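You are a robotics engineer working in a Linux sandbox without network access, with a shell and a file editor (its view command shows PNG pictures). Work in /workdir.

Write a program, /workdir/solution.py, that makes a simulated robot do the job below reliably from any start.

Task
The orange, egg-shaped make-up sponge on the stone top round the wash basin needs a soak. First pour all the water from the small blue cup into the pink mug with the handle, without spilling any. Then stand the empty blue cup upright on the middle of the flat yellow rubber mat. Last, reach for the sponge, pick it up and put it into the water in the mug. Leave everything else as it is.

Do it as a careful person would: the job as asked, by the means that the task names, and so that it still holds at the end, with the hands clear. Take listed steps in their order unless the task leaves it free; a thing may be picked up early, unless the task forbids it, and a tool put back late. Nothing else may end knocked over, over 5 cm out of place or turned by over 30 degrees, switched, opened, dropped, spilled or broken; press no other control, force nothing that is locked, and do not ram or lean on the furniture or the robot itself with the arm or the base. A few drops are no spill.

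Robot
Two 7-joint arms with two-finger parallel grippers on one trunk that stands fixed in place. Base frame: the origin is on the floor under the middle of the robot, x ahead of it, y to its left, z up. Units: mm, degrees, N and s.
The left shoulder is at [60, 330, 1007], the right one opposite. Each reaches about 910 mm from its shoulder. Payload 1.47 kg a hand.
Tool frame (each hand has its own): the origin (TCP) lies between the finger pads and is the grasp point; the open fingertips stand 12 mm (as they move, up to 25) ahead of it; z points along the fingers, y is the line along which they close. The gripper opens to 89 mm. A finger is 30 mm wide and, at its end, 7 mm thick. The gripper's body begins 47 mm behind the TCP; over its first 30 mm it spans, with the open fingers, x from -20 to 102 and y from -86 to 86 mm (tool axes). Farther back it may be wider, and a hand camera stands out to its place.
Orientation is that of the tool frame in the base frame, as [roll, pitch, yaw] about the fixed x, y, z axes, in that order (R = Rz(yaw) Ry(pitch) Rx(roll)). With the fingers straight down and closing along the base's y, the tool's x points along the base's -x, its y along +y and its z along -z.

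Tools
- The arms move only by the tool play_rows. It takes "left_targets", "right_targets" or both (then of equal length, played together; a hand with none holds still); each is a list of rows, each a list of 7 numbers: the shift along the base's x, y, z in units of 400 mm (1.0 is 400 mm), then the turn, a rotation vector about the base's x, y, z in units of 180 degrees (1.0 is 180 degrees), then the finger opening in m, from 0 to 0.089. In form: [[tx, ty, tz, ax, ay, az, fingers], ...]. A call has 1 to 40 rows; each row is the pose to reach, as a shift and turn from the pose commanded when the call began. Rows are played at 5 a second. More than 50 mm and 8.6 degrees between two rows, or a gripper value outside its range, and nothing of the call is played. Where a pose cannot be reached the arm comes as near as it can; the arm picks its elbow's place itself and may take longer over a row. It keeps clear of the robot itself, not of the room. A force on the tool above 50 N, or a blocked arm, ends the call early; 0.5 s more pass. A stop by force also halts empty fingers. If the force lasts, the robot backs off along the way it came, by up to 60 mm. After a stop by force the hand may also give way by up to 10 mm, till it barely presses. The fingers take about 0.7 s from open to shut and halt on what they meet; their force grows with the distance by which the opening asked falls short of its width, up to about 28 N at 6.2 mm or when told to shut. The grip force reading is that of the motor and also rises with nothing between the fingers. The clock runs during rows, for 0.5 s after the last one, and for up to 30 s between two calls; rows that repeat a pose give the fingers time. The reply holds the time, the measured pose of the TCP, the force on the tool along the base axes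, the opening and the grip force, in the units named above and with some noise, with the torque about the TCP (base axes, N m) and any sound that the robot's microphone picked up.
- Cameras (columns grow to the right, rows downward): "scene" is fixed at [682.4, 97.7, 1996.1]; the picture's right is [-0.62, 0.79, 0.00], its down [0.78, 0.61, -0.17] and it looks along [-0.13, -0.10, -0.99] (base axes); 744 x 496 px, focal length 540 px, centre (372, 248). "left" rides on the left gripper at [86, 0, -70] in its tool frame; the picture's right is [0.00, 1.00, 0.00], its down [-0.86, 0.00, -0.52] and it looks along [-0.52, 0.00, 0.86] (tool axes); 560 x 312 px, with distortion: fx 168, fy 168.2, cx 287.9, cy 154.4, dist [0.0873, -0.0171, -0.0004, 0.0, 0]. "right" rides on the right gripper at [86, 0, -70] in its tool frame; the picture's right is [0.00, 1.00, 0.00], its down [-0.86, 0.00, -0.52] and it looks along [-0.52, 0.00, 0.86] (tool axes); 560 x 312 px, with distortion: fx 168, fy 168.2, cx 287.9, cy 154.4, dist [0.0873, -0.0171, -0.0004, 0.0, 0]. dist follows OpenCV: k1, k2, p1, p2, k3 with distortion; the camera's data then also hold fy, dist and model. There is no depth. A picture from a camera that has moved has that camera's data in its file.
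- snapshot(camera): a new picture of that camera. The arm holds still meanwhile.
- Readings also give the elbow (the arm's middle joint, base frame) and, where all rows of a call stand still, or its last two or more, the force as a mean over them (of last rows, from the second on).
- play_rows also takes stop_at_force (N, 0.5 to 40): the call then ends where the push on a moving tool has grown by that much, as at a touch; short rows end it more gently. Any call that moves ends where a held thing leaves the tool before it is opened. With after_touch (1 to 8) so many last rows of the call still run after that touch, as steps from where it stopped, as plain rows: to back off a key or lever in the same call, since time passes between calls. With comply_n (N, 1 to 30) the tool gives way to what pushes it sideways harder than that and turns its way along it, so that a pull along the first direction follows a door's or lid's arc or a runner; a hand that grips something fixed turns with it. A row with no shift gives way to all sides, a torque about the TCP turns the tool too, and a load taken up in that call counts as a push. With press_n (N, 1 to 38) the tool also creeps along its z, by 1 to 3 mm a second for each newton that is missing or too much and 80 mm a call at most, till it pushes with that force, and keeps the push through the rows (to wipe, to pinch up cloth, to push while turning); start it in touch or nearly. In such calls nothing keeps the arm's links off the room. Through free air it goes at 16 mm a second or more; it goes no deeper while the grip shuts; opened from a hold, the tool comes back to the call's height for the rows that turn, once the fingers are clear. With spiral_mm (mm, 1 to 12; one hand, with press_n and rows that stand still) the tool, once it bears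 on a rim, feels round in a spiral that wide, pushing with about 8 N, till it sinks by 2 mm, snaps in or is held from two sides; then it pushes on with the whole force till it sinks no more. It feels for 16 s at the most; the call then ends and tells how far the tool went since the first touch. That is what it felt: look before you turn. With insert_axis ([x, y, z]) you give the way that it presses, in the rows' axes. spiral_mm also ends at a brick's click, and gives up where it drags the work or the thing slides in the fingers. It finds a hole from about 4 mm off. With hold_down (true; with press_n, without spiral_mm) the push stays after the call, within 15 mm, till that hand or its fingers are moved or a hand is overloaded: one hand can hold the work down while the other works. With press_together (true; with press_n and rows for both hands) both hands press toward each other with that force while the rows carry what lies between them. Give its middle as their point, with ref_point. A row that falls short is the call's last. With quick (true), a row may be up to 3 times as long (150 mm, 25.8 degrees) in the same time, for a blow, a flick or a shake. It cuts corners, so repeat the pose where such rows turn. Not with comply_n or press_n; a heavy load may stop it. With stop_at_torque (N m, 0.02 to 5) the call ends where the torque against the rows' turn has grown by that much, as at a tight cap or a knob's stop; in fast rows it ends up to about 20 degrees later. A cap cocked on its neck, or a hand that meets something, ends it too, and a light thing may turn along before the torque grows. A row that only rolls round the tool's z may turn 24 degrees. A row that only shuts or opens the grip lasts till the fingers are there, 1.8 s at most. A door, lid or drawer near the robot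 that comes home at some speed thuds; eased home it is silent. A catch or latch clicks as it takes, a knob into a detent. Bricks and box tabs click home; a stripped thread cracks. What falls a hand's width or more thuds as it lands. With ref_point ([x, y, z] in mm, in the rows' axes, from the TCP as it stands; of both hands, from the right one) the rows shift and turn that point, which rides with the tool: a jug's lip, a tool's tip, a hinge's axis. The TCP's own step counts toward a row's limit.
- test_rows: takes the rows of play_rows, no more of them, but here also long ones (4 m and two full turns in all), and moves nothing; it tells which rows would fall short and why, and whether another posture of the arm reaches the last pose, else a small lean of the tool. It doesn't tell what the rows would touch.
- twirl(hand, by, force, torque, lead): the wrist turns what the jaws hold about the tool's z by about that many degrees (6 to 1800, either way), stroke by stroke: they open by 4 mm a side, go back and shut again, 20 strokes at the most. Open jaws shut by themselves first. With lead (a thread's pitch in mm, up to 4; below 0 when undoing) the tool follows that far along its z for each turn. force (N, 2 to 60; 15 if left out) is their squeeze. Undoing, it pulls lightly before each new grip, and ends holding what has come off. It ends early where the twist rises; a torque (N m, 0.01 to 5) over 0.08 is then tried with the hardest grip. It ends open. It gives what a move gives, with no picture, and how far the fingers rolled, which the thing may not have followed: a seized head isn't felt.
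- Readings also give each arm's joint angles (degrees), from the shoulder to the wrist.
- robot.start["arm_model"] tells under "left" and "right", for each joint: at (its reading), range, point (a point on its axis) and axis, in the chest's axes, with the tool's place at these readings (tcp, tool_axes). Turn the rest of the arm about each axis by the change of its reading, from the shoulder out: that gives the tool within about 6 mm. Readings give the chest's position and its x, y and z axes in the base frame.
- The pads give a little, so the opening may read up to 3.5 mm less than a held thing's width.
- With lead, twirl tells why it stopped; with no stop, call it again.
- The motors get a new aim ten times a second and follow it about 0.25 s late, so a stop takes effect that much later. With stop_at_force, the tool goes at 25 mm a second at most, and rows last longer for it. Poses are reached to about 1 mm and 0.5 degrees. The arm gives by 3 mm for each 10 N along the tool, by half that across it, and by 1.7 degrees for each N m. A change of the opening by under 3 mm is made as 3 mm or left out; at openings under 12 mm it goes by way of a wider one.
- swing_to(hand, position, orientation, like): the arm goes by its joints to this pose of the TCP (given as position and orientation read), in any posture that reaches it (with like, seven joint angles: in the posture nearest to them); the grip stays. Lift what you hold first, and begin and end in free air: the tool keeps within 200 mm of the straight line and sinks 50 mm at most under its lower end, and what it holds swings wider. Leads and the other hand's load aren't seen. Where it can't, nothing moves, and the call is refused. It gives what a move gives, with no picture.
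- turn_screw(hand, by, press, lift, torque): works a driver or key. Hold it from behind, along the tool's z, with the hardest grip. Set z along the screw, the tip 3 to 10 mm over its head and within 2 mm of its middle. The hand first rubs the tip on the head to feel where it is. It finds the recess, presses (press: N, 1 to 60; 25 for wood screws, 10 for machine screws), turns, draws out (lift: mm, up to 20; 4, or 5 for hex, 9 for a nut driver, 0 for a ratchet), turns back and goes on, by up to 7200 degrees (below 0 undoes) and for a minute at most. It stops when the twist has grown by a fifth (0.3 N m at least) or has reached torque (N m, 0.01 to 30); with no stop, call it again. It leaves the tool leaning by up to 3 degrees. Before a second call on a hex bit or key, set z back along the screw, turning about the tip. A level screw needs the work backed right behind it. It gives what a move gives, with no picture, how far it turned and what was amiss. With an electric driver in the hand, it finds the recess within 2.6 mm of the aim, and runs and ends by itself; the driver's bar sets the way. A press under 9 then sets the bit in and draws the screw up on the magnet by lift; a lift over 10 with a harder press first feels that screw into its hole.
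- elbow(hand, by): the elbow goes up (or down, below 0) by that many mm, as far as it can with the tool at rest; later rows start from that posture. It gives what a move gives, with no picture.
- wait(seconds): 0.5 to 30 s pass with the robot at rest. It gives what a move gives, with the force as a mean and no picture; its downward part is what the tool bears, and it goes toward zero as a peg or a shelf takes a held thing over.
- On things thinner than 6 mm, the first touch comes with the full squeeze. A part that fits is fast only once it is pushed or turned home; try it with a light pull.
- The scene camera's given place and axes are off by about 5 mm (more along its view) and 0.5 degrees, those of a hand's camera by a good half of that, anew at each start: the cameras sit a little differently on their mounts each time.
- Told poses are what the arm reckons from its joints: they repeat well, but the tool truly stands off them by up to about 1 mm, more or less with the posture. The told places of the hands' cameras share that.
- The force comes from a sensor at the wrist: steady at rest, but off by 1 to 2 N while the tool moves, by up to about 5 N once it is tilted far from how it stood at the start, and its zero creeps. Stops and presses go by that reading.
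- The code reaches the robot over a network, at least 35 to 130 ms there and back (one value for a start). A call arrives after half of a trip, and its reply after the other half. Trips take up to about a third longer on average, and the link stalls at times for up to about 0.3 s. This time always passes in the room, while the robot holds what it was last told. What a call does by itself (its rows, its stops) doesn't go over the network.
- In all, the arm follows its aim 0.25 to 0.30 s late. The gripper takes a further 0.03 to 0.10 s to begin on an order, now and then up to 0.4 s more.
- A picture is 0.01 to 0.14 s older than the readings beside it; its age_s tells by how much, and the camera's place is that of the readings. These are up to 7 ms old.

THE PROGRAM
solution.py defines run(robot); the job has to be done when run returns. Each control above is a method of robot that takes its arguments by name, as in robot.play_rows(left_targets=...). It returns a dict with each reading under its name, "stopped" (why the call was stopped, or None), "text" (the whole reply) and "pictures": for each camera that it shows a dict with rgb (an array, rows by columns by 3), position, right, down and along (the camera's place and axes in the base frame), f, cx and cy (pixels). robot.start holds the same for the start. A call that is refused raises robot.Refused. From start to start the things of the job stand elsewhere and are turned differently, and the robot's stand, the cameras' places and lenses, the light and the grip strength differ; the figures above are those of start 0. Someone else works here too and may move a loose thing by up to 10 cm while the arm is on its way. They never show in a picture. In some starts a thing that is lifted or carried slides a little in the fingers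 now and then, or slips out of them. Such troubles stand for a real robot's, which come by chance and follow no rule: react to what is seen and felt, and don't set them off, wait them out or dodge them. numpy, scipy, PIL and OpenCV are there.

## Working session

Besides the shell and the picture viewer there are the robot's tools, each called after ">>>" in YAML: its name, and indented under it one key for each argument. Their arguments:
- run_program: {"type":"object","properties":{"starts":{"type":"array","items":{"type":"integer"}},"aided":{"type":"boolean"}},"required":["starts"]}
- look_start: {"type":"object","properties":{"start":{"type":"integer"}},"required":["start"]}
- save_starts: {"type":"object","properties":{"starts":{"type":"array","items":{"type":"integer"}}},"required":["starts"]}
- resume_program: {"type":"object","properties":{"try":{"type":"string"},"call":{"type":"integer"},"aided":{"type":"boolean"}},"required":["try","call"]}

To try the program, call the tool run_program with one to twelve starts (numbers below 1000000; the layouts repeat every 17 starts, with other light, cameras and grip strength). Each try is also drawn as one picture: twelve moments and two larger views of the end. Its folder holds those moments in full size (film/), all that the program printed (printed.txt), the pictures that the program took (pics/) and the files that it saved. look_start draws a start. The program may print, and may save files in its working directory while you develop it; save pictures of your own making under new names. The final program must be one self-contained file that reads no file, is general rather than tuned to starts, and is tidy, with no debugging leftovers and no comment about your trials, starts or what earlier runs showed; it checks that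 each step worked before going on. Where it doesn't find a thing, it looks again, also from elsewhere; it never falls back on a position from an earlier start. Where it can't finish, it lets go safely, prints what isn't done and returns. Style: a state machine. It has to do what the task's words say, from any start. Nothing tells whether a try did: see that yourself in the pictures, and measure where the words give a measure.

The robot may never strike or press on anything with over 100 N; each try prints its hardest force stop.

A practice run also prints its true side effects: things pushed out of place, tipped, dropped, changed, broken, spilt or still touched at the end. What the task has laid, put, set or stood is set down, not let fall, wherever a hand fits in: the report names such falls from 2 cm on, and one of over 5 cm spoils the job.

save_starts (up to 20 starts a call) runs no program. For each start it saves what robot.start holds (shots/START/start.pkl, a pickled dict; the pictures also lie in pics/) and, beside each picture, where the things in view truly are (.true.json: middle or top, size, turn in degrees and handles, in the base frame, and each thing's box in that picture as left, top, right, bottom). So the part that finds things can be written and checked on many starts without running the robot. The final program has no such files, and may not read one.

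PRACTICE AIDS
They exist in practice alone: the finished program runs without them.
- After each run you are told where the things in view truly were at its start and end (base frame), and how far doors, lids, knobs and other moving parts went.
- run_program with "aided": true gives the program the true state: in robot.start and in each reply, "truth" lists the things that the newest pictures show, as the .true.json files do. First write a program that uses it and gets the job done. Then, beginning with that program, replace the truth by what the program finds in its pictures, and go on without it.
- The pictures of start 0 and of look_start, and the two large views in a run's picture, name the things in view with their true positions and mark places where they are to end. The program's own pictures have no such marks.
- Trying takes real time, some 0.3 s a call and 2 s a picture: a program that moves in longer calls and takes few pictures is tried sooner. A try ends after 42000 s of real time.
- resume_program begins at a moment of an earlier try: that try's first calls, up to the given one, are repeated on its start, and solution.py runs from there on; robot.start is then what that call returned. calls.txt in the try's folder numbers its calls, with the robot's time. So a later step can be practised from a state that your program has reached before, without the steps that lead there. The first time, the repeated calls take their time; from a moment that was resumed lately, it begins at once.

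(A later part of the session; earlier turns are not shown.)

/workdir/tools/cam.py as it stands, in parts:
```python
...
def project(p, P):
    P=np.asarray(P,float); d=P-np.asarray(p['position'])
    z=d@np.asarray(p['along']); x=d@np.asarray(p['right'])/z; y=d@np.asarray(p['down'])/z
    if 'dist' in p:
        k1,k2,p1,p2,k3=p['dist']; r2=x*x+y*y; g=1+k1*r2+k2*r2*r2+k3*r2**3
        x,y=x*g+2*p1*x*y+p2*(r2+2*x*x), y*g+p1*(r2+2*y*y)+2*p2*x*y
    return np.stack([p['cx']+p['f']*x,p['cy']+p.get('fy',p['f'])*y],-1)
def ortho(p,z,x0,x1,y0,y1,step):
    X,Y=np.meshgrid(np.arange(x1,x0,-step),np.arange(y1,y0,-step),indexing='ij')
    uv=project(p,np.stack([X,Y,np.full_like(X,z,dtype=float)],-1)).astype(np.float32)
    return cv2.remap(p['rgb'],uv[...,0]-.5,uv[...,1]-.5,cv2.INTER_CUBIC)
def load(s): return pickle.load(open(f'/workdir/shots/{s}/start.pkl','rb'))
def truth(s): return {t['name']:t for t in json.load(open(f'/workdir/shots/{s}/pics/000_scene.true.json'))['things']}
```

```bash
cd /workdir && cat exp.py; cat tools/cam.py; cat tools/search.py; cat tools/mont.py; cat tools/wet2.py
```

```text
import itertools
def run(robot):
    seed=int(abs(robot.start['pictures']['scene']['position']).sum()*10)
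    VAR=[(28,38),(40,38),(28,24),(54,38)]
    LAM,RATE=VAR[seed%len(VAR)]; BACK=8; HH=[80,76,58,36,22,20]; P=25
    b=Bot(robot); h='right'; c=Chain(robot.start,h)
    cup=np.array(b.truth('cup')['centre']); m=b.truth('mug'); a=np.radians(m['yaw'])
    mug=np.array(m['centre'])-19.5*np.array([np.cos(a),np.sin(a),0]); mug[2]=919
    az=lambda p,y=-330:np.degrees(np.arctan2(p[1]-y,p[0]-60))
    R=tool(az(cup),P); G=cup+[0,0,1]
    p=G-60*R[:,2]+[0,0,130]; q,e=c.ik(p,R); b.swing(h,p,R,like=np.degrees(q))
    b.move(h,G-70*R[:,2]); b.move(h,G,v=80); b.grip(h,60); b.grip(h,50)
    b.move(h,G+[0,0,60],v=100)
    look=(np.array([513,16,900.]),tool(45,P)); b.move(h,*look); b.move(h,*look); b.snap(h,'before')
    b.move(h,mug+[-70,-80,65])
    R0=tool(0,P); lam=np.radians(LAM); d0=np.array([np.cos(lam),np.sin(lam),0]); ax=np.cross([0,0,1],d0)
    def pose(t,a0,k):
        Q=rotv([0,0,az(mug)+a0+k*t])@rotv(ax*t)
        d=Q[:,2]*[1,1,0]; d/=np.linalg.norm(d)
        return mug-BACK*d+[0,0,np.interp(t,[0,20,45,70,90,110],HH)]-Q@(np.array([0,0,29])+28.5*d0),Q@R0
    best=[]; q=np.radians(b.st[h+'_joint angles'])
    for a0,k in itertools.product((-20,-10,0,10,20),(0,.15,.3,.45,.6)):
        poses=[pose(t,a0,k) for t in np.arange(5,106,5.)]
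        qs=follow(c,q,interp(b.pose(h),poses[0],6)+poses)[6:]
        err=max(np.linalg.norm(c.fk(x)[0]-p[0]) for x,p in zip(qs,poses)); qs=np.degrees(qs)
        if err<1 and qs[:,3].min()>40: best.append((np.abs(np.diff(qs,axis=0)).max()/5,a0,k))
    cond,a0,k=min(best)
    b.move(h,*pose(5,a0,k),v=100)
    step=min(RATE/5,8.3/np.hypot(1,k)); ts=[5,6,8.5,12.5]
    while ts[-1]<108: ts.append(min(108,ts[-1]+min(step,ts[-1]-ts[-2]+1.5)))
    t0=b.st['time']
    b.play(h,[pose(t,a0,k) for t in ts]); print('LAM',LAM,'RATE',round(step*5),'cond %.2f'%cond,a0,k,'extra %.1f'%(b.st['time']-t0-len(ts)/5))
    b.take(robot.wait(seconds=2))
    b.play(h,[pose(t,a0,k) for t in np.arange(104,4,-5.)])
    b.move(h,mug+[-70,-80,65],look[1]); b.move(h,*look); b.move(h,*look); b.snap(h,'after')
    b.move(h,G+[0,0,60],R); b.move(h,G,v=80); b.grip(h,89);b.move(h,G-70*R[:,2])
import numpy as np, cv2, pickle, json
def project(p, P):
    P=np.asarray(P,float); d=P-np.asarray(p['position'])
    z=d@np.asarray(p['along']); x=d@np.asarray(p['right'])/z; y=d@np.asarray(p['down'])/z
    if 'dist' in p:
        k1,k2,p1,p2,k3=p['dist']; r2=x*x+y*y; g=1+k1*r2+k2*r2*r2+k3*r2**3
        x,y=x*g+2*p1*x*y+p2*(r2+2*x*x), y*g+p1*(r2+2*y*y)+2*p2*x*y
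    return np.stack([p['cx']+p['f']*x,p['cy']+p.get('fy',p['f'])*y],-1)
def ortho(p,z,x0,x1,y0,y1,step):
    X,Y=np.meshgrid(np.arange(x1,x0,-step),np.arange(y1,y0,-step),indexing='ij')
    uv=project(p,np.stack([X,Y,np.full_like(X,z,dtype=float)],-1)).astype(np.float32)
    return cv2.remap(p['rgb'],uv[...,0]-.5,uv[...,1]-.5,cv2.INTER_CUBIC)
def load(s): return pickle.load(open(f'/workdir/shots/{s}/start.pkl','rb'))
def truth(s): return {t['name']:t for t in json.load(open(f'/workdir/shots/{s}/pics/000_scene.true.json'))['things']}
import sys; sys.path.insert(0,'/workdir/tools')
from ikfit import *
from cam import truth
import itertools
HH=[80,76,58,36,22,20]
def pour(mug,az,P,LAM,a0,k,ts):
    R0=tool(0,P); lam=np.radians(LAM); d0=np.array([np.cos(lam),np.sin(lam),0]); ax=np.cross([0,0,1],d0); out=[]; s=np.sign(LAM)
    for t in ts:
        Q=rotv([0,0,az+s*(a0+k*t)])@rotv(ax*t)
        d=Q[:,2]*[1,1,0]; d/=np.linalg.norm(d)
        out.append((mug-8*d+[0,0,np.interp(t,[0,20,45,70,90,110],HH)]-Q@(np.array([0,0,29])+28.5*d0),Q@R0))
    return out
if __name__=='__main__':
  st=load(0); ts=np.arange(5,106,5.)
  for h,dist in (('right',540),('right',650),('right',760),('right',830)):
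    c=Chain(st,h); az=40; mug=np.array([60+dist*np.cos(np.radians(az)),-330+dist*np.sin(np.radians(az)),919])
    for P,LAM in itertools.product((25,40),(15,28,40)):
        best=[]
        for a0,k in itertools.product((-40,-20,0,20),(0,.3,.6,.9)):
            poses=pour(mug,az,P,LAM,a0,k,ts)
            first=(mug-[100*np.cos(np.radians(az)),100*np.sin(np.radians(az)),-55],tool(az,P))
            q,e=c.ik(*first)
            qs=follow(c,q,interp(first,poses[0],6)+poses,np.ones(7),lam=1e-3)
            err=max(np.linalg.norm(c.fk(q)[0]-p[0]) for q,p in zip(qs[6:],poses))
            qs=np.degrees(qs[6:]); rate=np.abs(np.diff(qs,axis=0)).max()/5
            if err<1 and qs[:,3].min()>40: best.append((round(rate,2),a0,k,qs[-1].round().tolist(),round(qs[:,3].min())))
        print(dist,P,LAM,len(best),*sorted(best)[:1],[b[:3] for b in sorted(best)[1:3]])
import sys,pickle,numpy as np,cv2
from PIL import Image
# usage: mont.py out cols scale [crop=x0,y0,x1,y1] files...
out,cols,sc=sys.argv[1],int(sys.argv[2]),float(sys.argv[3]); fs=sys.argv[4:]; crop=None
if fs[0].startswith('crop='): crop=list(map(int,fs[0][5:].split(','))); fs=fs[1:]
ims=[]
for f in fs:
    im=pickle.load(open(f,'rb'))['pic']['rgb'] if f.endswith('pkl') else np.array(Image.open(f).convert('RGB'))
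    if crop: im=im[crop[1]:crop[3],crop[0]:crop[2]]
    im=cv2.resize(im,None,fx=sc,fy=sc,interpolation=cv2.INTER_CUBIC if sc>1 else cv2.INTER_AREA)
    cv2.putText(im,'/'.join(f.split('/')[-1:]).rsplit('.',1)[0],(3,13),0,.45,(255,0,0),1); ims.append(im)
H=max(i.shape[0] for i in ims);W=max(i.shape[1] for i in ims)
M=np.zeros((H*((len(ims)+cols-1)//cols),W*cols,3),np.uint8)
for k,i in enumerate(ims): M[k//cols*H:k//cols*H+i.shape[0],k%cols*W:k%cols*W+i.shape[1]]=i
Image.fromarray(M).save(out)
import sys,glob; sys.path.insert(0,'/workdir/tools')
from cam import *
from PIL import Image
ims=[]
for r in sys.argv[1:]:
    g=lambda n:pickle.load(open(f'{r}/{n}.pkl','rb'))['pic']['rgb'].astype(np.float32).mean(2)
    a,b=g('before'),g('after')
    W=np.eye(3,dtype=np.float32); mask=np.zeros(a.shape,np.uint8); mask[:150,100:460]=1
    _,W=cv2.findTransformECC(a,b,W,cv2.MOTION_HOMOGRAPHY,(3,50,1e-5),mask,3)
    b=cv2.warpPerspective(b,W,a.shape[::-1],flags=cv2.INTER_LINEAR|cv2.WARP_INVERSE_MAP)
    d=np.clip(128+5*cv2.GaussianBlur(b-a*np.median((b/(a+1))[:150]),(0,0),1.),0,255).astype(np.uint8)[20:200,130:440]
    d=cv2.cvtColor(d,cv2.COLOR_GRAY2RGB)
    cv2.putText(d,r.split('start')[-1]+' '+open(r+'/printed.txt').read()[:26],(5,15),0,.45,(255,0,0),1); ims.append(d)
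while len(ims)%4: ims.append(ims[0]*0)
Image.fromarray(np.vstack([np.hstack(ims[i:i+4]) for i in range(0,len(ims),4)])).save('/workdir/view/a.png')
```

View /workdir/view/a.png

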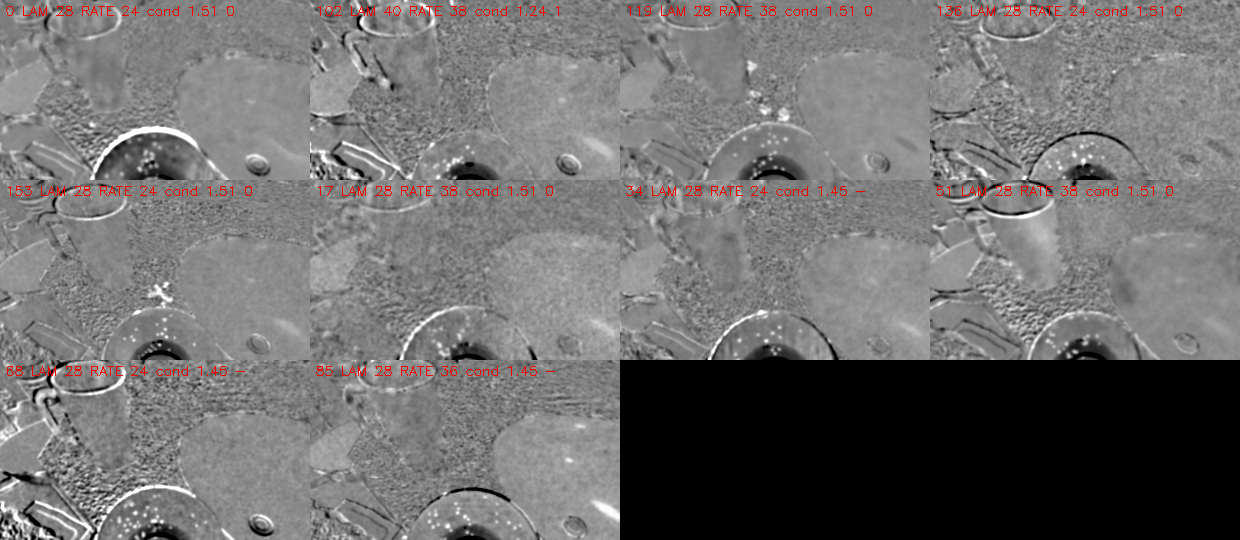

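View /workdir/start0/pics/000_scene.png

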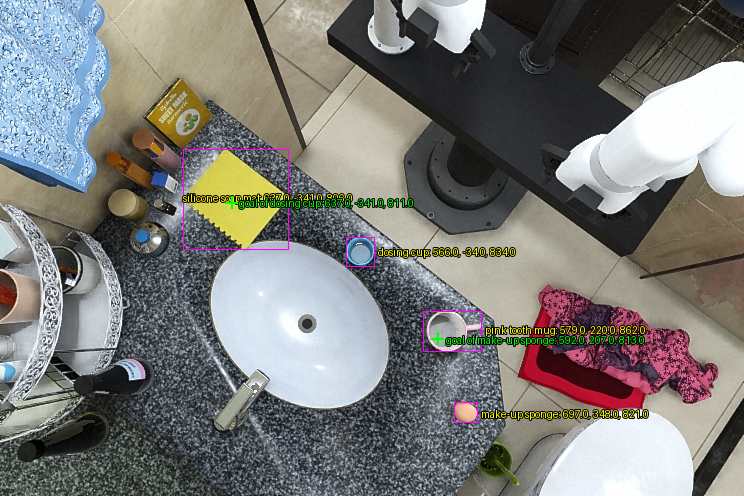

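```bash
cd /workdir && ls runs/003_start0 runs/007_start17 runs/007_start17/pics 2>/dev/null | head -80; ls runs; python3 tools/mont.py view/a.png 3 0.9 runs/003_start0/{cup_far,cup_near,cup_in,cup_held,mug_far,mug_over,cup_empty,mat_far,mat_near,placed,sp_far,sp_near}.pkl
```

```text
runs/003_start0:
calls.txt
cup_empty.pkl
cup_far.pkl
cup_held.pkl
cup_in.pkl
cup_near.pkl
film
film.png
mat_far.pkl
mat_near.pkl
mug_far.pkl
mug_over.pkl
pics
placed.pkl
pour105.pkl
pour25.pkl
pour40.pkl
pour55.pkl
pour70.pkl
pour85.pkl
printed.txt
s_mugfar.pkl
s_near.pkl
s_pour105.pkl
s_pour25.pkl
s_pour40.pkl
s_pour55.pkl
s_pour70.pkl
s_pour85.pkl
s_sp.pkl
solution.py
sp_far.pkl
sp_near.pkl

runs/007_start17:
after.pkl
before.pkl
calls.txt
done.pkl
film
film.png
in_mug.pkl
over_mug.pkl
pics
printed.txt
solution.py
sp_far.pkl
sp_held.pkl
sp_near.pkl
wet.pkl

runs/007_start17/pics:
000_left.json
000_left.png
000_right.json
000_right.png
000_scene.json
000_scene.png
010_scene.json
010_scene.png
019_scene.json
019_scene.png
027_left.json
027_left.png
029_left.json
029_left.png
039_left.json
039_left.png
042_left.json
042_left.png
046_left.json
046_left.png
052_left.json
052_left.png
054_left.json
054_left.png
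002_start0
003_start0
004_start0
005_start0
005_start16
006_start102
006_start119
006_start136
006_start17
006_start34
006_start51
006_start68
006_start85
007_start102
007_start136
007_start17
007_start34
008_start16
008_start33
008_start50
009_start21
009_start4
010_start0
010_start102
010_start119
010_start136
010_start153
010_start17
010_start34
010_start51
010_start68
010_start85
```

View /workdir/view/a.png

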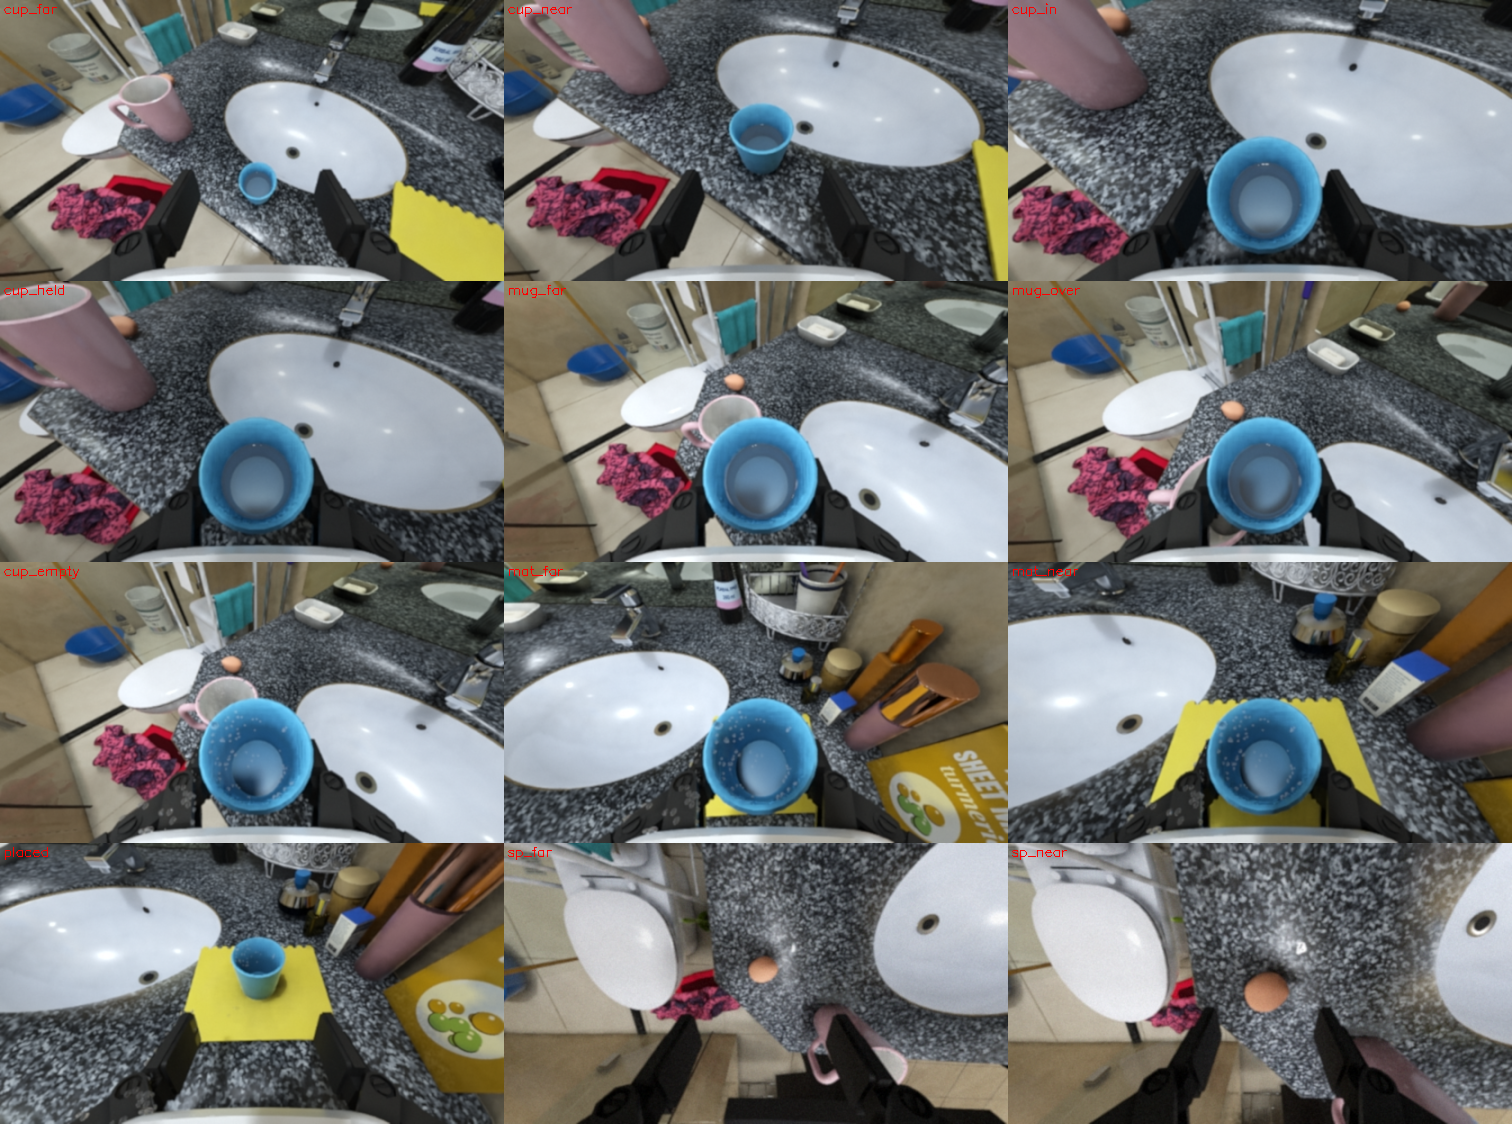

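```bash
cd /workdir && cat > tools/v1.py <<'E'
import sys; sys.path.insert(0,'/workdir/tools')
from cam import *
from PIL import Image
ims=[]
for s in range(17):
    p=load(s)['pictures']['scene']; im=ortho(p,830,440,1000,-600,500,2.8).copy()
    cv2.putText(im,str(s),(5,15),0,.5,(255,0,0),2); ims.append(im)
while len(ims)%4: ims.append(ims[0]*0)
Image.fromarray(np.vstack([np.hstack(ims[i:i+4]) for i in range(0,len(ims),4)])).save('/workdir/view/a.png')
E
python3 tools/v1.py; cat shots/0/pics/000_scene.true.json | head -c 1800; cat runs/007_start17/pics/027_left.json; cat runs/007_start17/calls.txt | head -20
```

```text
{"time_s": 0.0, "things": [{"name": "dosing cup", "centre": [566.0, -34.0, 834.0], "size": [60.0, 57.0, 60.0], "yaw": -104.0, "tilt": 0, "foot_top_z": [804.0, 864.0], "box": [346, 237, 374, 266]}, {"name": "pink tooth mug", "centre": [579.0, 220.0, 862.0], "size": [117.0, 78.0, 115.0], "yaw": 135.0, "tilt": 0, "foot_top_z": [804.0, 919.0], "handles": [[542.0, 256.0, 870.0]], "box": [423, 311, 481, 351]}, {"name": "silicone soap mat", "centre": [637.0, -341.0, 806.0], "size": [190.0, 150.0, 4.0], "yaw": 90.0, "tilt": 0, "foot_top_z": [804.0, 808.0], "box": [183, 149, 288, 249]}, {"name": "make-up sponge", "centre": [697.0, 348.0, 821.0], "corners": [[717.0, 343.0, 821.0], [697.0, 372.0, 821.0], [676.0, 356.0, 827.0], [696.0, 325.0, 819.0]], "top_z": 838.0, "box": [454, 402, 477, 422]}]}{"position": [697.5, 434.9, 1061.2], "right": [0.9998, -0.0206, 0.0029], "down": [-0.0191, -0.8548, 0.5186], "along": [-0.0081, -0.5185, -0.855], "f": 168.0, "cx": 287.9, "cy": 154.4, "fy": 168.2, "dist": [0.0873, -0.0171, -0.0004, 0.0, 0], "model": "radial", "age_s": 0.078}1 3.6 s swing_to
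2 5.7 s play_rows
3 7.8 s play_rows
4 9.2 s play_rows
5 11.2 s play_rows
6 14.6 s play_rows
7 16.2 s play_rows
8 16.4 s snapshot
9 19.0 s play_rows
10 20.7 s play_rows
11 23.6 s play_rows
12 26.2 s wait
13 32.0 s play_rows
14 35.5 s play_rows
15 35.6 s snapshot
16 39.5 s play_rows
17 41.2 s play_rows
18 42.6 s play_rows
19 46.1 s play_rows
20 51.4 s swing_to
```

View /workdir/view/a.png

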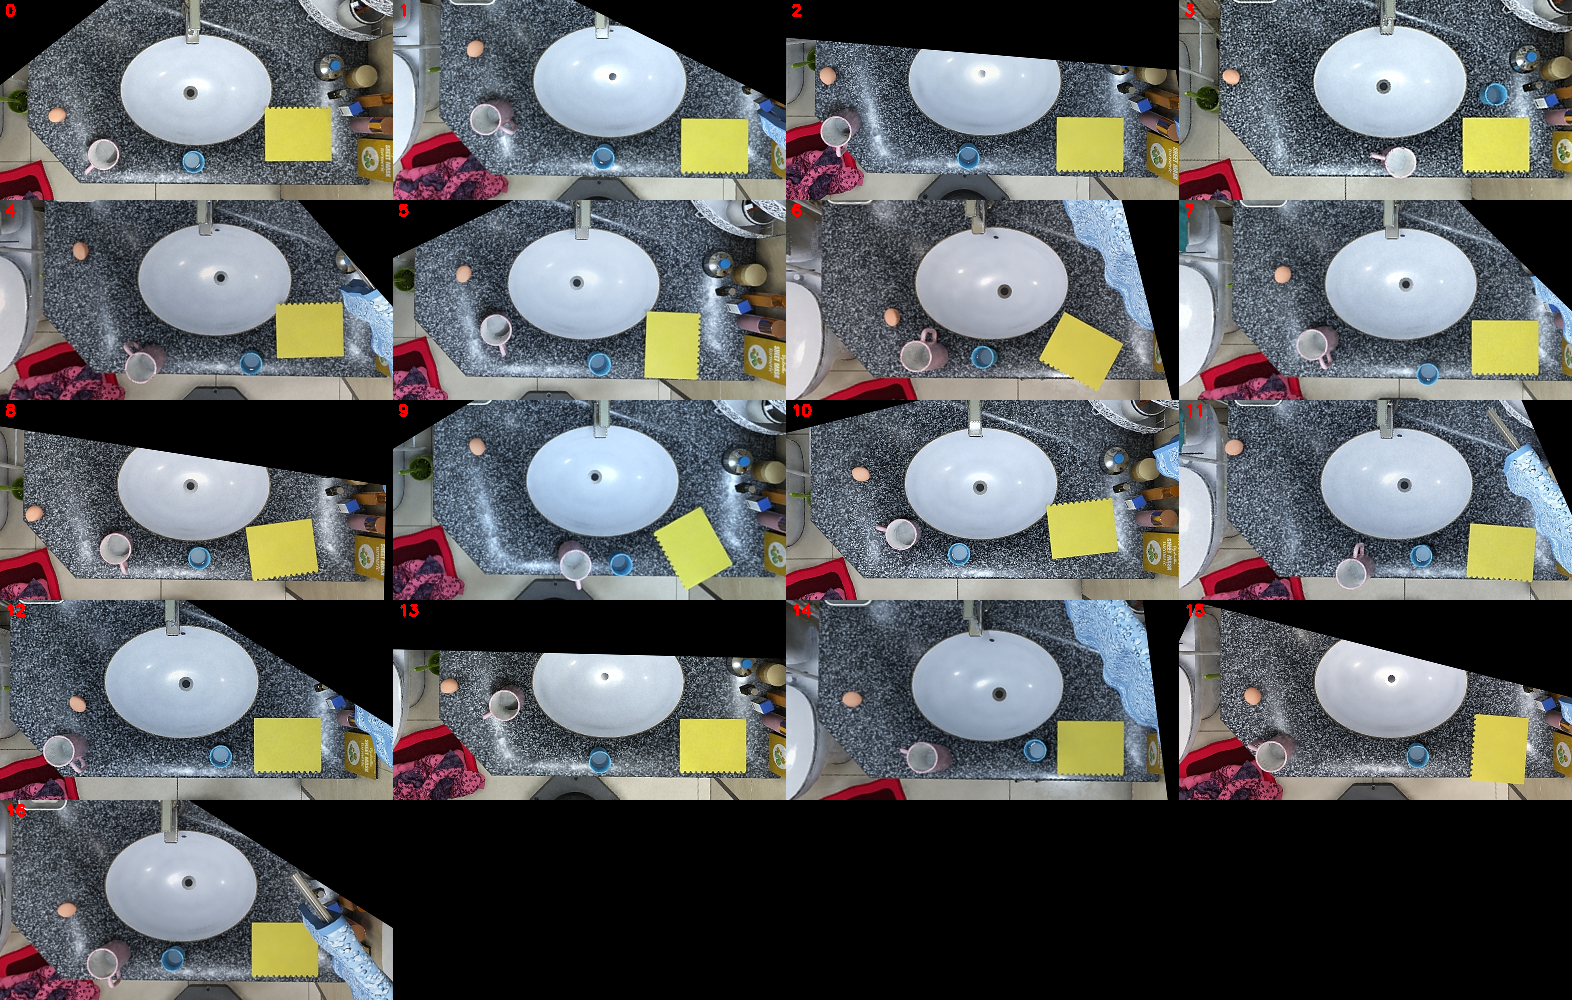

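```bash
cd /workdir && python3 tools/mont.py view/a.png 3 0.9 runs/007_start17/{sp_held,over_mug,in_mug,done}.pkl runs/007_start34/{sp_near,sp_held,over_mug,in_mug,done}.pkl runs/007_start102/{over_mug,in_mug,done}.pkl; cat runs/007_start34/printed.txt | cut -c1-260 | tail -15; sed -n '/^def run/,$p' runs/007_start34/solution.py | tail -30
```

```text
RATE 60 took 2.5 9
[(40, 40.0, 0.2), (36, 36.5, 0.9), (32, 32.0, 1.4), (28, 28.8, 2.5), (24, 24.8, 3.5)]
in t 75.2 left [593.4, 206.7, 895.8] [179.8, -0.1, 0.0] F [-0.2, 1.1, 0.8] T [-0.04, -0.01, 0.01] open 24.8 3.2 q [5.2, 18.7, 8.7, 105.3, -3.1, 56.1, 15.1] elb [202.0, 309.0, 1268.1] stop stopped in row 10 (left hand): the force on the tool changed by as much 
[('pink tooth mug', [579.0, 220.0, 862.0]), ('make-up sponge', [594.0, 205.0, 876.0])]
41.3 0.1 [0.1, 0.7, -0.1] 0
    p,Rr=pose(5)
    b.move(h,p,Rr,v=100)
    b.play(h,[pose(t) for t in np.linspace(5,T0,6)[1:]])
    t0=b.st['time']
    ts=[T0+2,T0+7]
    while ts[-1]<105: ts.append(min(105,ts[-1]+RATE/5))
    b.play(h,[pose(t) for t in ts],quick=True); print('RATE',RATE,'took',round(b.st['time']-t0,1),len(ts))
    b.take(robot.wait(seconds=2))
    b.play(h,[pose(t) for t in np.arange(101,4,-4.)])
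    b.move(h,G+[0,0,160],R,v=120); b.snap('scene','after'); b.move(h,G,v=80); b.grip(h,89);b.move(h,G-70*R[:,2]); b.move(h,[400,-250,1000],tool(10,40))
    h='left'
    s=b.truth('sponge'); sp=np.array(s['centre']); c=np.array(s['corners']); L=max(c[0]-c[2],c[1]-c[3],key=np.linalg.norm)
    yaw=(np.degrees(np.arctan2(L[1],L[0]))+90)%180-90
    R=tool(yaw,90)
    sw(h,sp+[0,0,170],R); b.snap(h,'sp_far')
    b.move(h,sp+[0,0,70],opening=62); b.snap(h,'sp_near')
    s=[t for t in b.st['truth'] if 'sponge' in t['name']][0]; sp2=np.array(s['centre'])
    if np.linalg.norm(sp2-sp)>3: print('moved',sp2); b.move(h,sp2+[0,0,70])
    G=sp2*[1,1,0]+[0,0,839]
    b.move(h,G,v=60); out=[]
    for o in (40,36,32,28,24):
        b.grip(h,o); out.append((o,b.st['left_opening'],b.st['left_grasp_force']))
    print(out)
    b.move(h,G+[0,0,150],v=100); b.snap(h,'sp_held')
    b.move(h,mug+[0,0,60],tool(0,90)); b.snap(h,'over_mug')
    b.move(h,mug+[0,0,0],v=50)
    r=b.move(h,mug+[0,0,-45],v=25,stop_at_force=3); b.show(h,'in'); b.snap(h,'in_mug')
    print([ (t['name'],t['centre']) for t in b.st['truth'] if 'sponge' in t['name'] or 'mug' in t['name']])
    b.move(h,mug+[0,0,-14],v=25); b.grip(h,42); print(b.st['left_opening'],b.st['left_grasp_force'],b.st['left_force'],b.st['text'].count('thud'))
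    b.move(h,mug+[-40*0,0,80],v=60); b.move(h,mug+[-70,0,60]); b.snap(h,'done'); b.move(h,mug+[-10,-110,20],tool(0,75)); b.snap(h,'wet')
```

View /workdir/view/a.png

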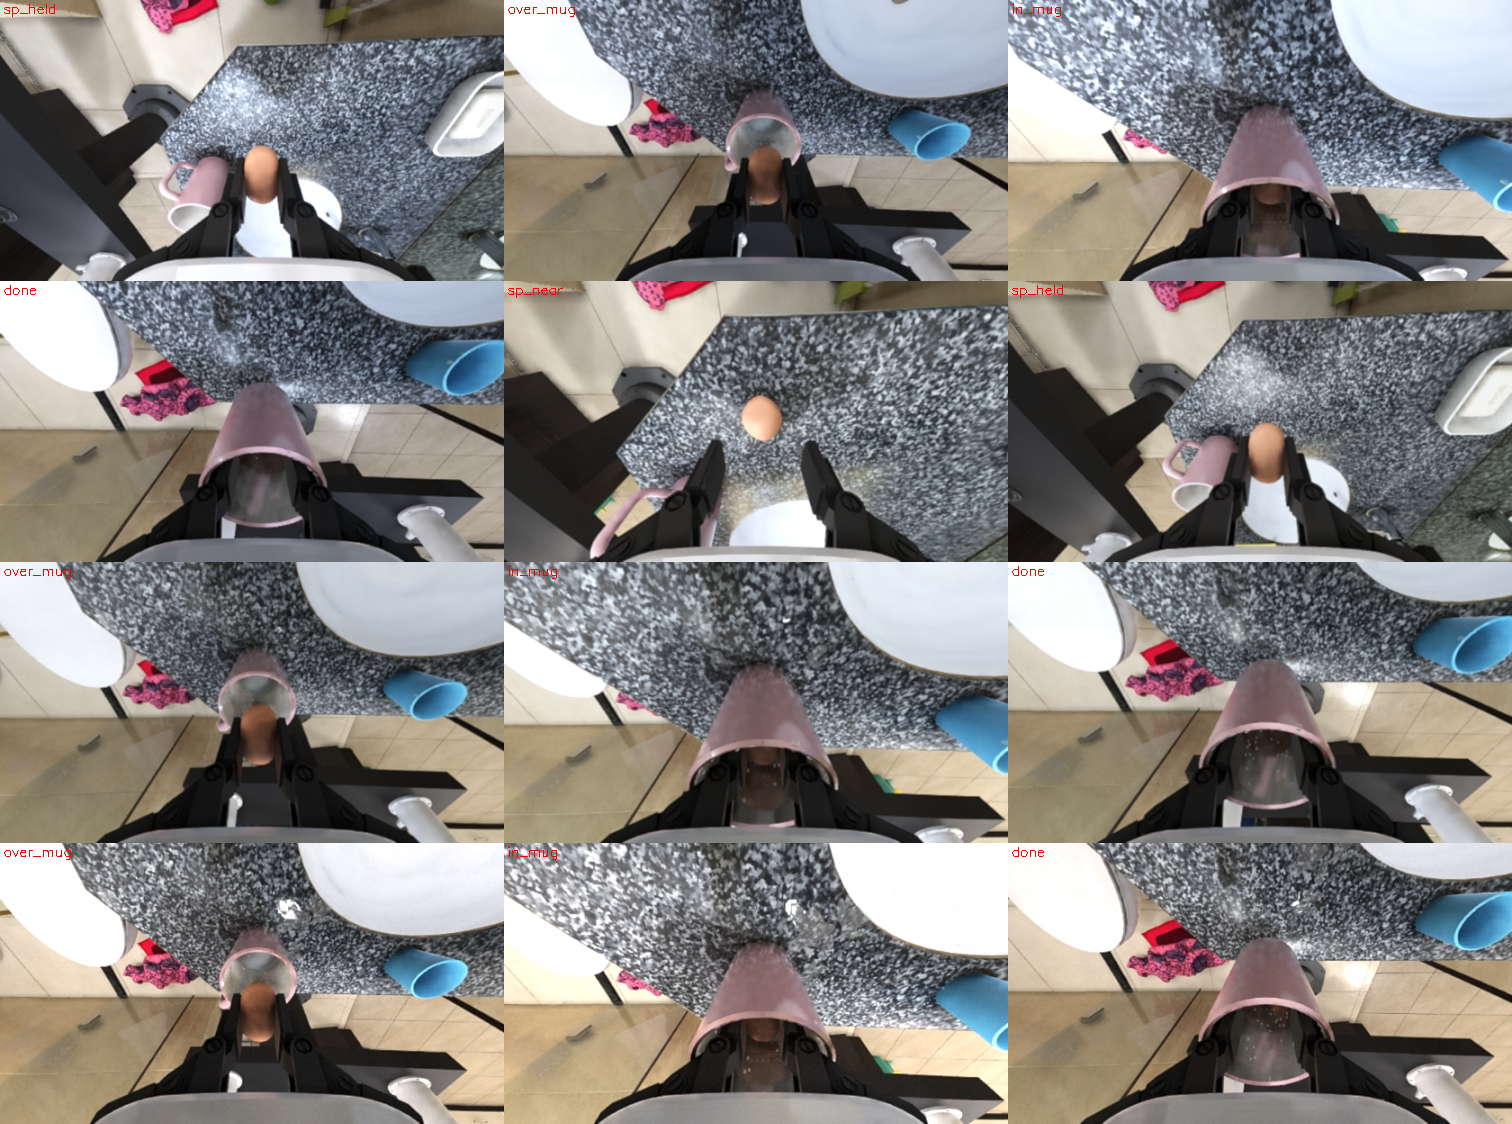

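```bash
cd /workdir && cat > tools/col.py <<'E'
import sys,glob; sys.path.insert(0,'/workdir/tools')
from cam import *
np.set_printoptions(precision=2,suppress=True,linewidth=200)
def balance(p):
    X,Y=np.meshgrid(np.arange(510,1050,6.),np.arange(-450,400,6.))
    P=np.stack([X,Y,np.full_like(X,804)],-1).reshape(-1,3)
    d=P-p['position']; z=d@np.array(p['along']); ok=z>.45*np.linalg.norm(d,axis=1)
    uv=project(p,P[ok]).astype(int); H,W=p['rgb'].shape[:2]
    uv=uv[(uv>=0).all(1)&(uv[:,0]<W)&(uv[:,1]<H)]
    im=cv2.GaussianBlur(p['rgb'].astype(np.float32),(0,0),2)
    c=im[uv[:,1],uv[:,0]]; c=c[(c.max(1)<245)&(c.min(1)>30)]
    g=np.median(c/c[:,1:2],0)
    return g,len(c)
def hsv(p,g): return cv2.cvtColor(cv2.GaussianBlur(p['rgb'].astype(np.float32),(0,0),.7)/g.astype(np.float32),cv2.COLOR_RGB2HSV)
def samp(p,h,P):
    uv=project(p,P).astype(int); v=h[uv[:,1].clip(0,h.shape[0]-1),uv[:,0].clip(0,h.shape[1]-1)].copy(); v[:,0]=np.where(v[:,0]>300,v[:,0]-360,v[:,0])
    return 'h%4.0f..%4.0f s%.2f..%.2f v%3.0f..%3.0f'%tuple(np.percentile(v,[20,80],axis=0).T.ravel())
ring=lambda c,r,z:np.array([[c[0]+r*np.cos(a),c[1]+r*np.sin(a),z] for a in np.arange(0,6.28,.1)])
if __name__=='__main__':
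  for s in range(17):
    p=load(s)['pictures']['scene']; g,n=balance(p); h=hsv(p,g); T=truth(s); print(s,g,end=' | ')
    for nm,r,z,k in (('dosing cup',25,864,0),('pink tooth mug',36.5,919,1),('silicone soap mat',50,808,0),('make-up sponge',9,830,0)):
        t=T[nm]; c=np.array(t['centre'],float); a=np.radians(t.get('yaw',0)); c[:2]-=k*19.5*np.array([np.cos(a),np.sin(a)])
        # shift by the camera's error, taken from the sponge's box
        b=T['make-up sponge']['box']; off=np.array([b[0]+b[2]+1,b[1]+b[3]+1])/2-project(p,T['make-up sponge']['centre'])
        q=dict(p); q['cx']+=off[0]; q['cy']+=off[1]
        print(samp(q,h,ring(c,r,z)),end=' | ')
    print()
  for f in sorted(glob.glob('runs/010*/before.pkl'))+sorted(glob.glob('runs/007*/over_mug.pkl')):
    p=pickle.load(open(f,'rb'))['pic']; g,n=balance(p); h=hsv(p,g); c=np.array([592.8,206.2,0])
    d=np.array(p['position'])-c; a0=np.arctan2(d[1],d[0])
    P=np.array([[c[0]+30*np.cos(a),c[1]+30*np.sin(a),z] for a in a0+np.linspace(-1,1,12) for z in np.linspace(815,900,8)])
    print(f,g,n,samp(p,h,P))
E
python3 tools/col.py
```

```text
0 [0.94 1.   1.06] | h 197.. 200 s0.22..0.50 v161..186 | h   8..  15 s0.13..0.17 v198..241 | h  51..  52 s0.65..0.66 v231..236 | h  23..  24 s0.40..0.43 v253..262 | 
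1 [0.89 1.   1.11] | h 195.. 202 s0.41..0.64 v127..185 | h   7..  22 s0.18..0.20 v173..234 | h  50..  50 s0.64..0.65 v246..249 | h  22..  23 s0.42..0.45 v248..264 | 
2 [0.9  1.   1.12] | h 193.. 202 s0.40..0.67 v121..175 | h   8..  21 s0.18..0.22 v155..231 | h  50..  50 s0.64..0.65 v230..234 | h  22..  23 s0.43..0.46 v234..255 | 
3 [0.89 1.   1.1 ] | h 196.. 200 s0.44..0.63 v123..165 | h   4..  28 s0.16..0.20 v174..245 | h  49..  49 s0.65..0.66 v253..259 | h  22..  23 s0.44..0.47 v258..279 | 
4 [0.93 1.   1.1 ] | h 197.. 202 s0.39..0.59 v 96..138 | h   2..  25 s0.17..0.22 v131..186 | h  49..  50 s0.64..0.66 v213..217 | h  22..  23 s0.44..0.46 v206..220 | 
5 [0.9  1.   1.12] | h 192.. 201 s0.36..0.60 v135..188 | h  11..  19 s0.16..0.19 v186..230 | h  50..  51 s0.61..0.63 v239..244 | h  23..  24 s0.39..0.41 v238..246 | 
6 [0.96 1.   1.08] | h 198.. 203 s0.40..0.58 v117..165 | h  10..  15 s0.17..0.18 v181..216 | h  50..  51 s0.64..0.65 v218..225 | h  23..  23 s0.41..0.45 v227..240 | 
7 [0.91 1.   1.1 ] | h 196.. 201 s0.38..0.64 v127..179 | h   6..  21 s0.16..0.19 v183..223 | h  50..  50 s0.63..0.64 v239..242 | h  22..  23 s0.42..0.44 v245..260 | 
8 [0.95 1.   1.07] | h 196.. 201 s0.39..0.63 v131..182 | h   8..  17 s0.14..0.18 v191..226 | h  51..  52 s0.63..0.64 v221..227 | h  23..  24 s0.39..0.42 v240..248 | 
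9 [0.84 1.   1.16] | h 196.. 201 s0.39..0.63 v135..162 | h   3..  29 s0.15..0.21 v171..218 | h  50..  50 s0.65..0.66 v244..249 | h  22..  23 s0.43..0.47 v233..259 | 
10 [0.92 1.   1.11] | h 195.. 200 s0.27..0.56 v147..197 | h  10..  18 s0.13..0.18 v186..244 | h  51..  51 s0.63..0.65 v231..236 | h  23..  24 s0.39..0.40 v249..255 | 
11 [0.9  1.   1.13] | h 195.. 201 s0.36..0.64 v112..164 | h   9..  21 s0.17..0.21 v183..228 | h  49..  49 s0.62..0.64 v233..236 | h  22..  22 s0.43..0.45 v236..246 | 
12 [0.89 1.   1.13] | h 195.. 201 s0.29..0.50 v108..160 | h   7..  32 s0.13..0.20 v143..212 | h  49..  50 s0.64..0.65 v222..225 | h  22..  23 s0.44..0.45 v239..244 | 
13 [0.93 1.   1.06] | h 198.. 201 s0.40..0.62 v131..170 | h   7..  15 s0.16..0.19 v180..239 | h  51..  52 s0.64..0.66 v235..239 | h  23..  23 s0.41..0.46 v228..248 | 
14 [0.89 1.   1.14] | h 194.. 201 s0.34..0.60 v106..154 | h   9..  19 s0.20..0.23 v160..191 | h  48..  49 s0.66..0.67 v202..205 | h  22..  22 s0.46..0.47 v230..238 | 
15 [0.97 1.   1.07] | h 195.. 204 s0.26..0.59 v120..169 | h   5..  22 s0.14..0.19 v148..224 | h  51..  52 s0.64..0.65 v224..226 | h  23..  24 s0.40..0.45 v221..239 | 
16 [0.94 1.   1.09] | h 198.. 202 s0.40..0.65 v115..151 | h   7..  18 s0.17..0.19 v151..201 | h  51..  51 s0.65..0.66 v205..209 | h  23..  23 s0.41..0.43 v228..235 | 
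runs/010_start0/before.pkl [0.94 1.   1.06] 8195 h  -3..  -1 s0.23..0.24 v116..152
runs/010_start102/before.pkl [0.96 1.   1.07] 8060 h  -4..  -1 s0.22..0.24 v141..183
runs/010_start119/before.pkl [0.95 1.   1.11] 8157 h  -4..  -1 s0.23..0.25 v106..144
runs/010_start136/before.pkl [1.13 1.   0.98] 8128 h  -5..  -1 s0.23..0.25 v106..134
runs/010_start153/before.pkl [0.96 1.   1.06] 8115 h  -3..   1 s0.23..0.26 v128..167
runs/010_start17/before.pkl [0.94 1.   1.16] 8194 h  -4..  -0 s0.23..0.25 v123..160
runs/010_start34/before.pkl [0.96 1.   1.04] 8198 h  -6..  -2 s0.23..0.24 v123..160
runs/010_start51/before.pkl [0.95 1.   1.05] 8173 h  -6..  -2 s0.23..0.25 v120..160
runs/010_start68/before.pkl [0.84 1.   1.22] 5857 h  -1..   2 s0.25..0.27 v155..200
runs/010_start85/before.pkl [0.96 1.   1.06] 8054 h  -3..   1 s0.23..0.25 v131..173
runs/007_start102/over_mug.pkl [0.99 1.   1.03] 2925 h   1..   9 s0.17..0.25 v107..152
runs/007_start136/over_mug.pkl [0.94 1.   1.09] 3190 h  -2..   6 s0.19..0.24 v 81..110
runs/007_start17/over_mug.pkl [0.93 1.   1.12] 3216 h  -4..   3 s0.17..0.24 v 83..104
runs/007_start34/over_mug.pkl [0.96 1.   1.05] 3222 h   1..   5 s0.18..0.24 v 94..122
```

```bash
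cd /workdir && python3 tools/mont.py view/a.png 4 2.2 crop=200,135,380,300 runs/010_start{0,51,136,17}/{before,after}.pkl; sed -n 1,40p runs/010_start0/printed.txt; ls runs/010_start0
```

```text
LAM 28 RATE 24 cond 1.51 0 0.45 extra 0.6
after.pkl
before.pkl
calls.txt
film
film.png
pics
printed.txt
solution.py
```

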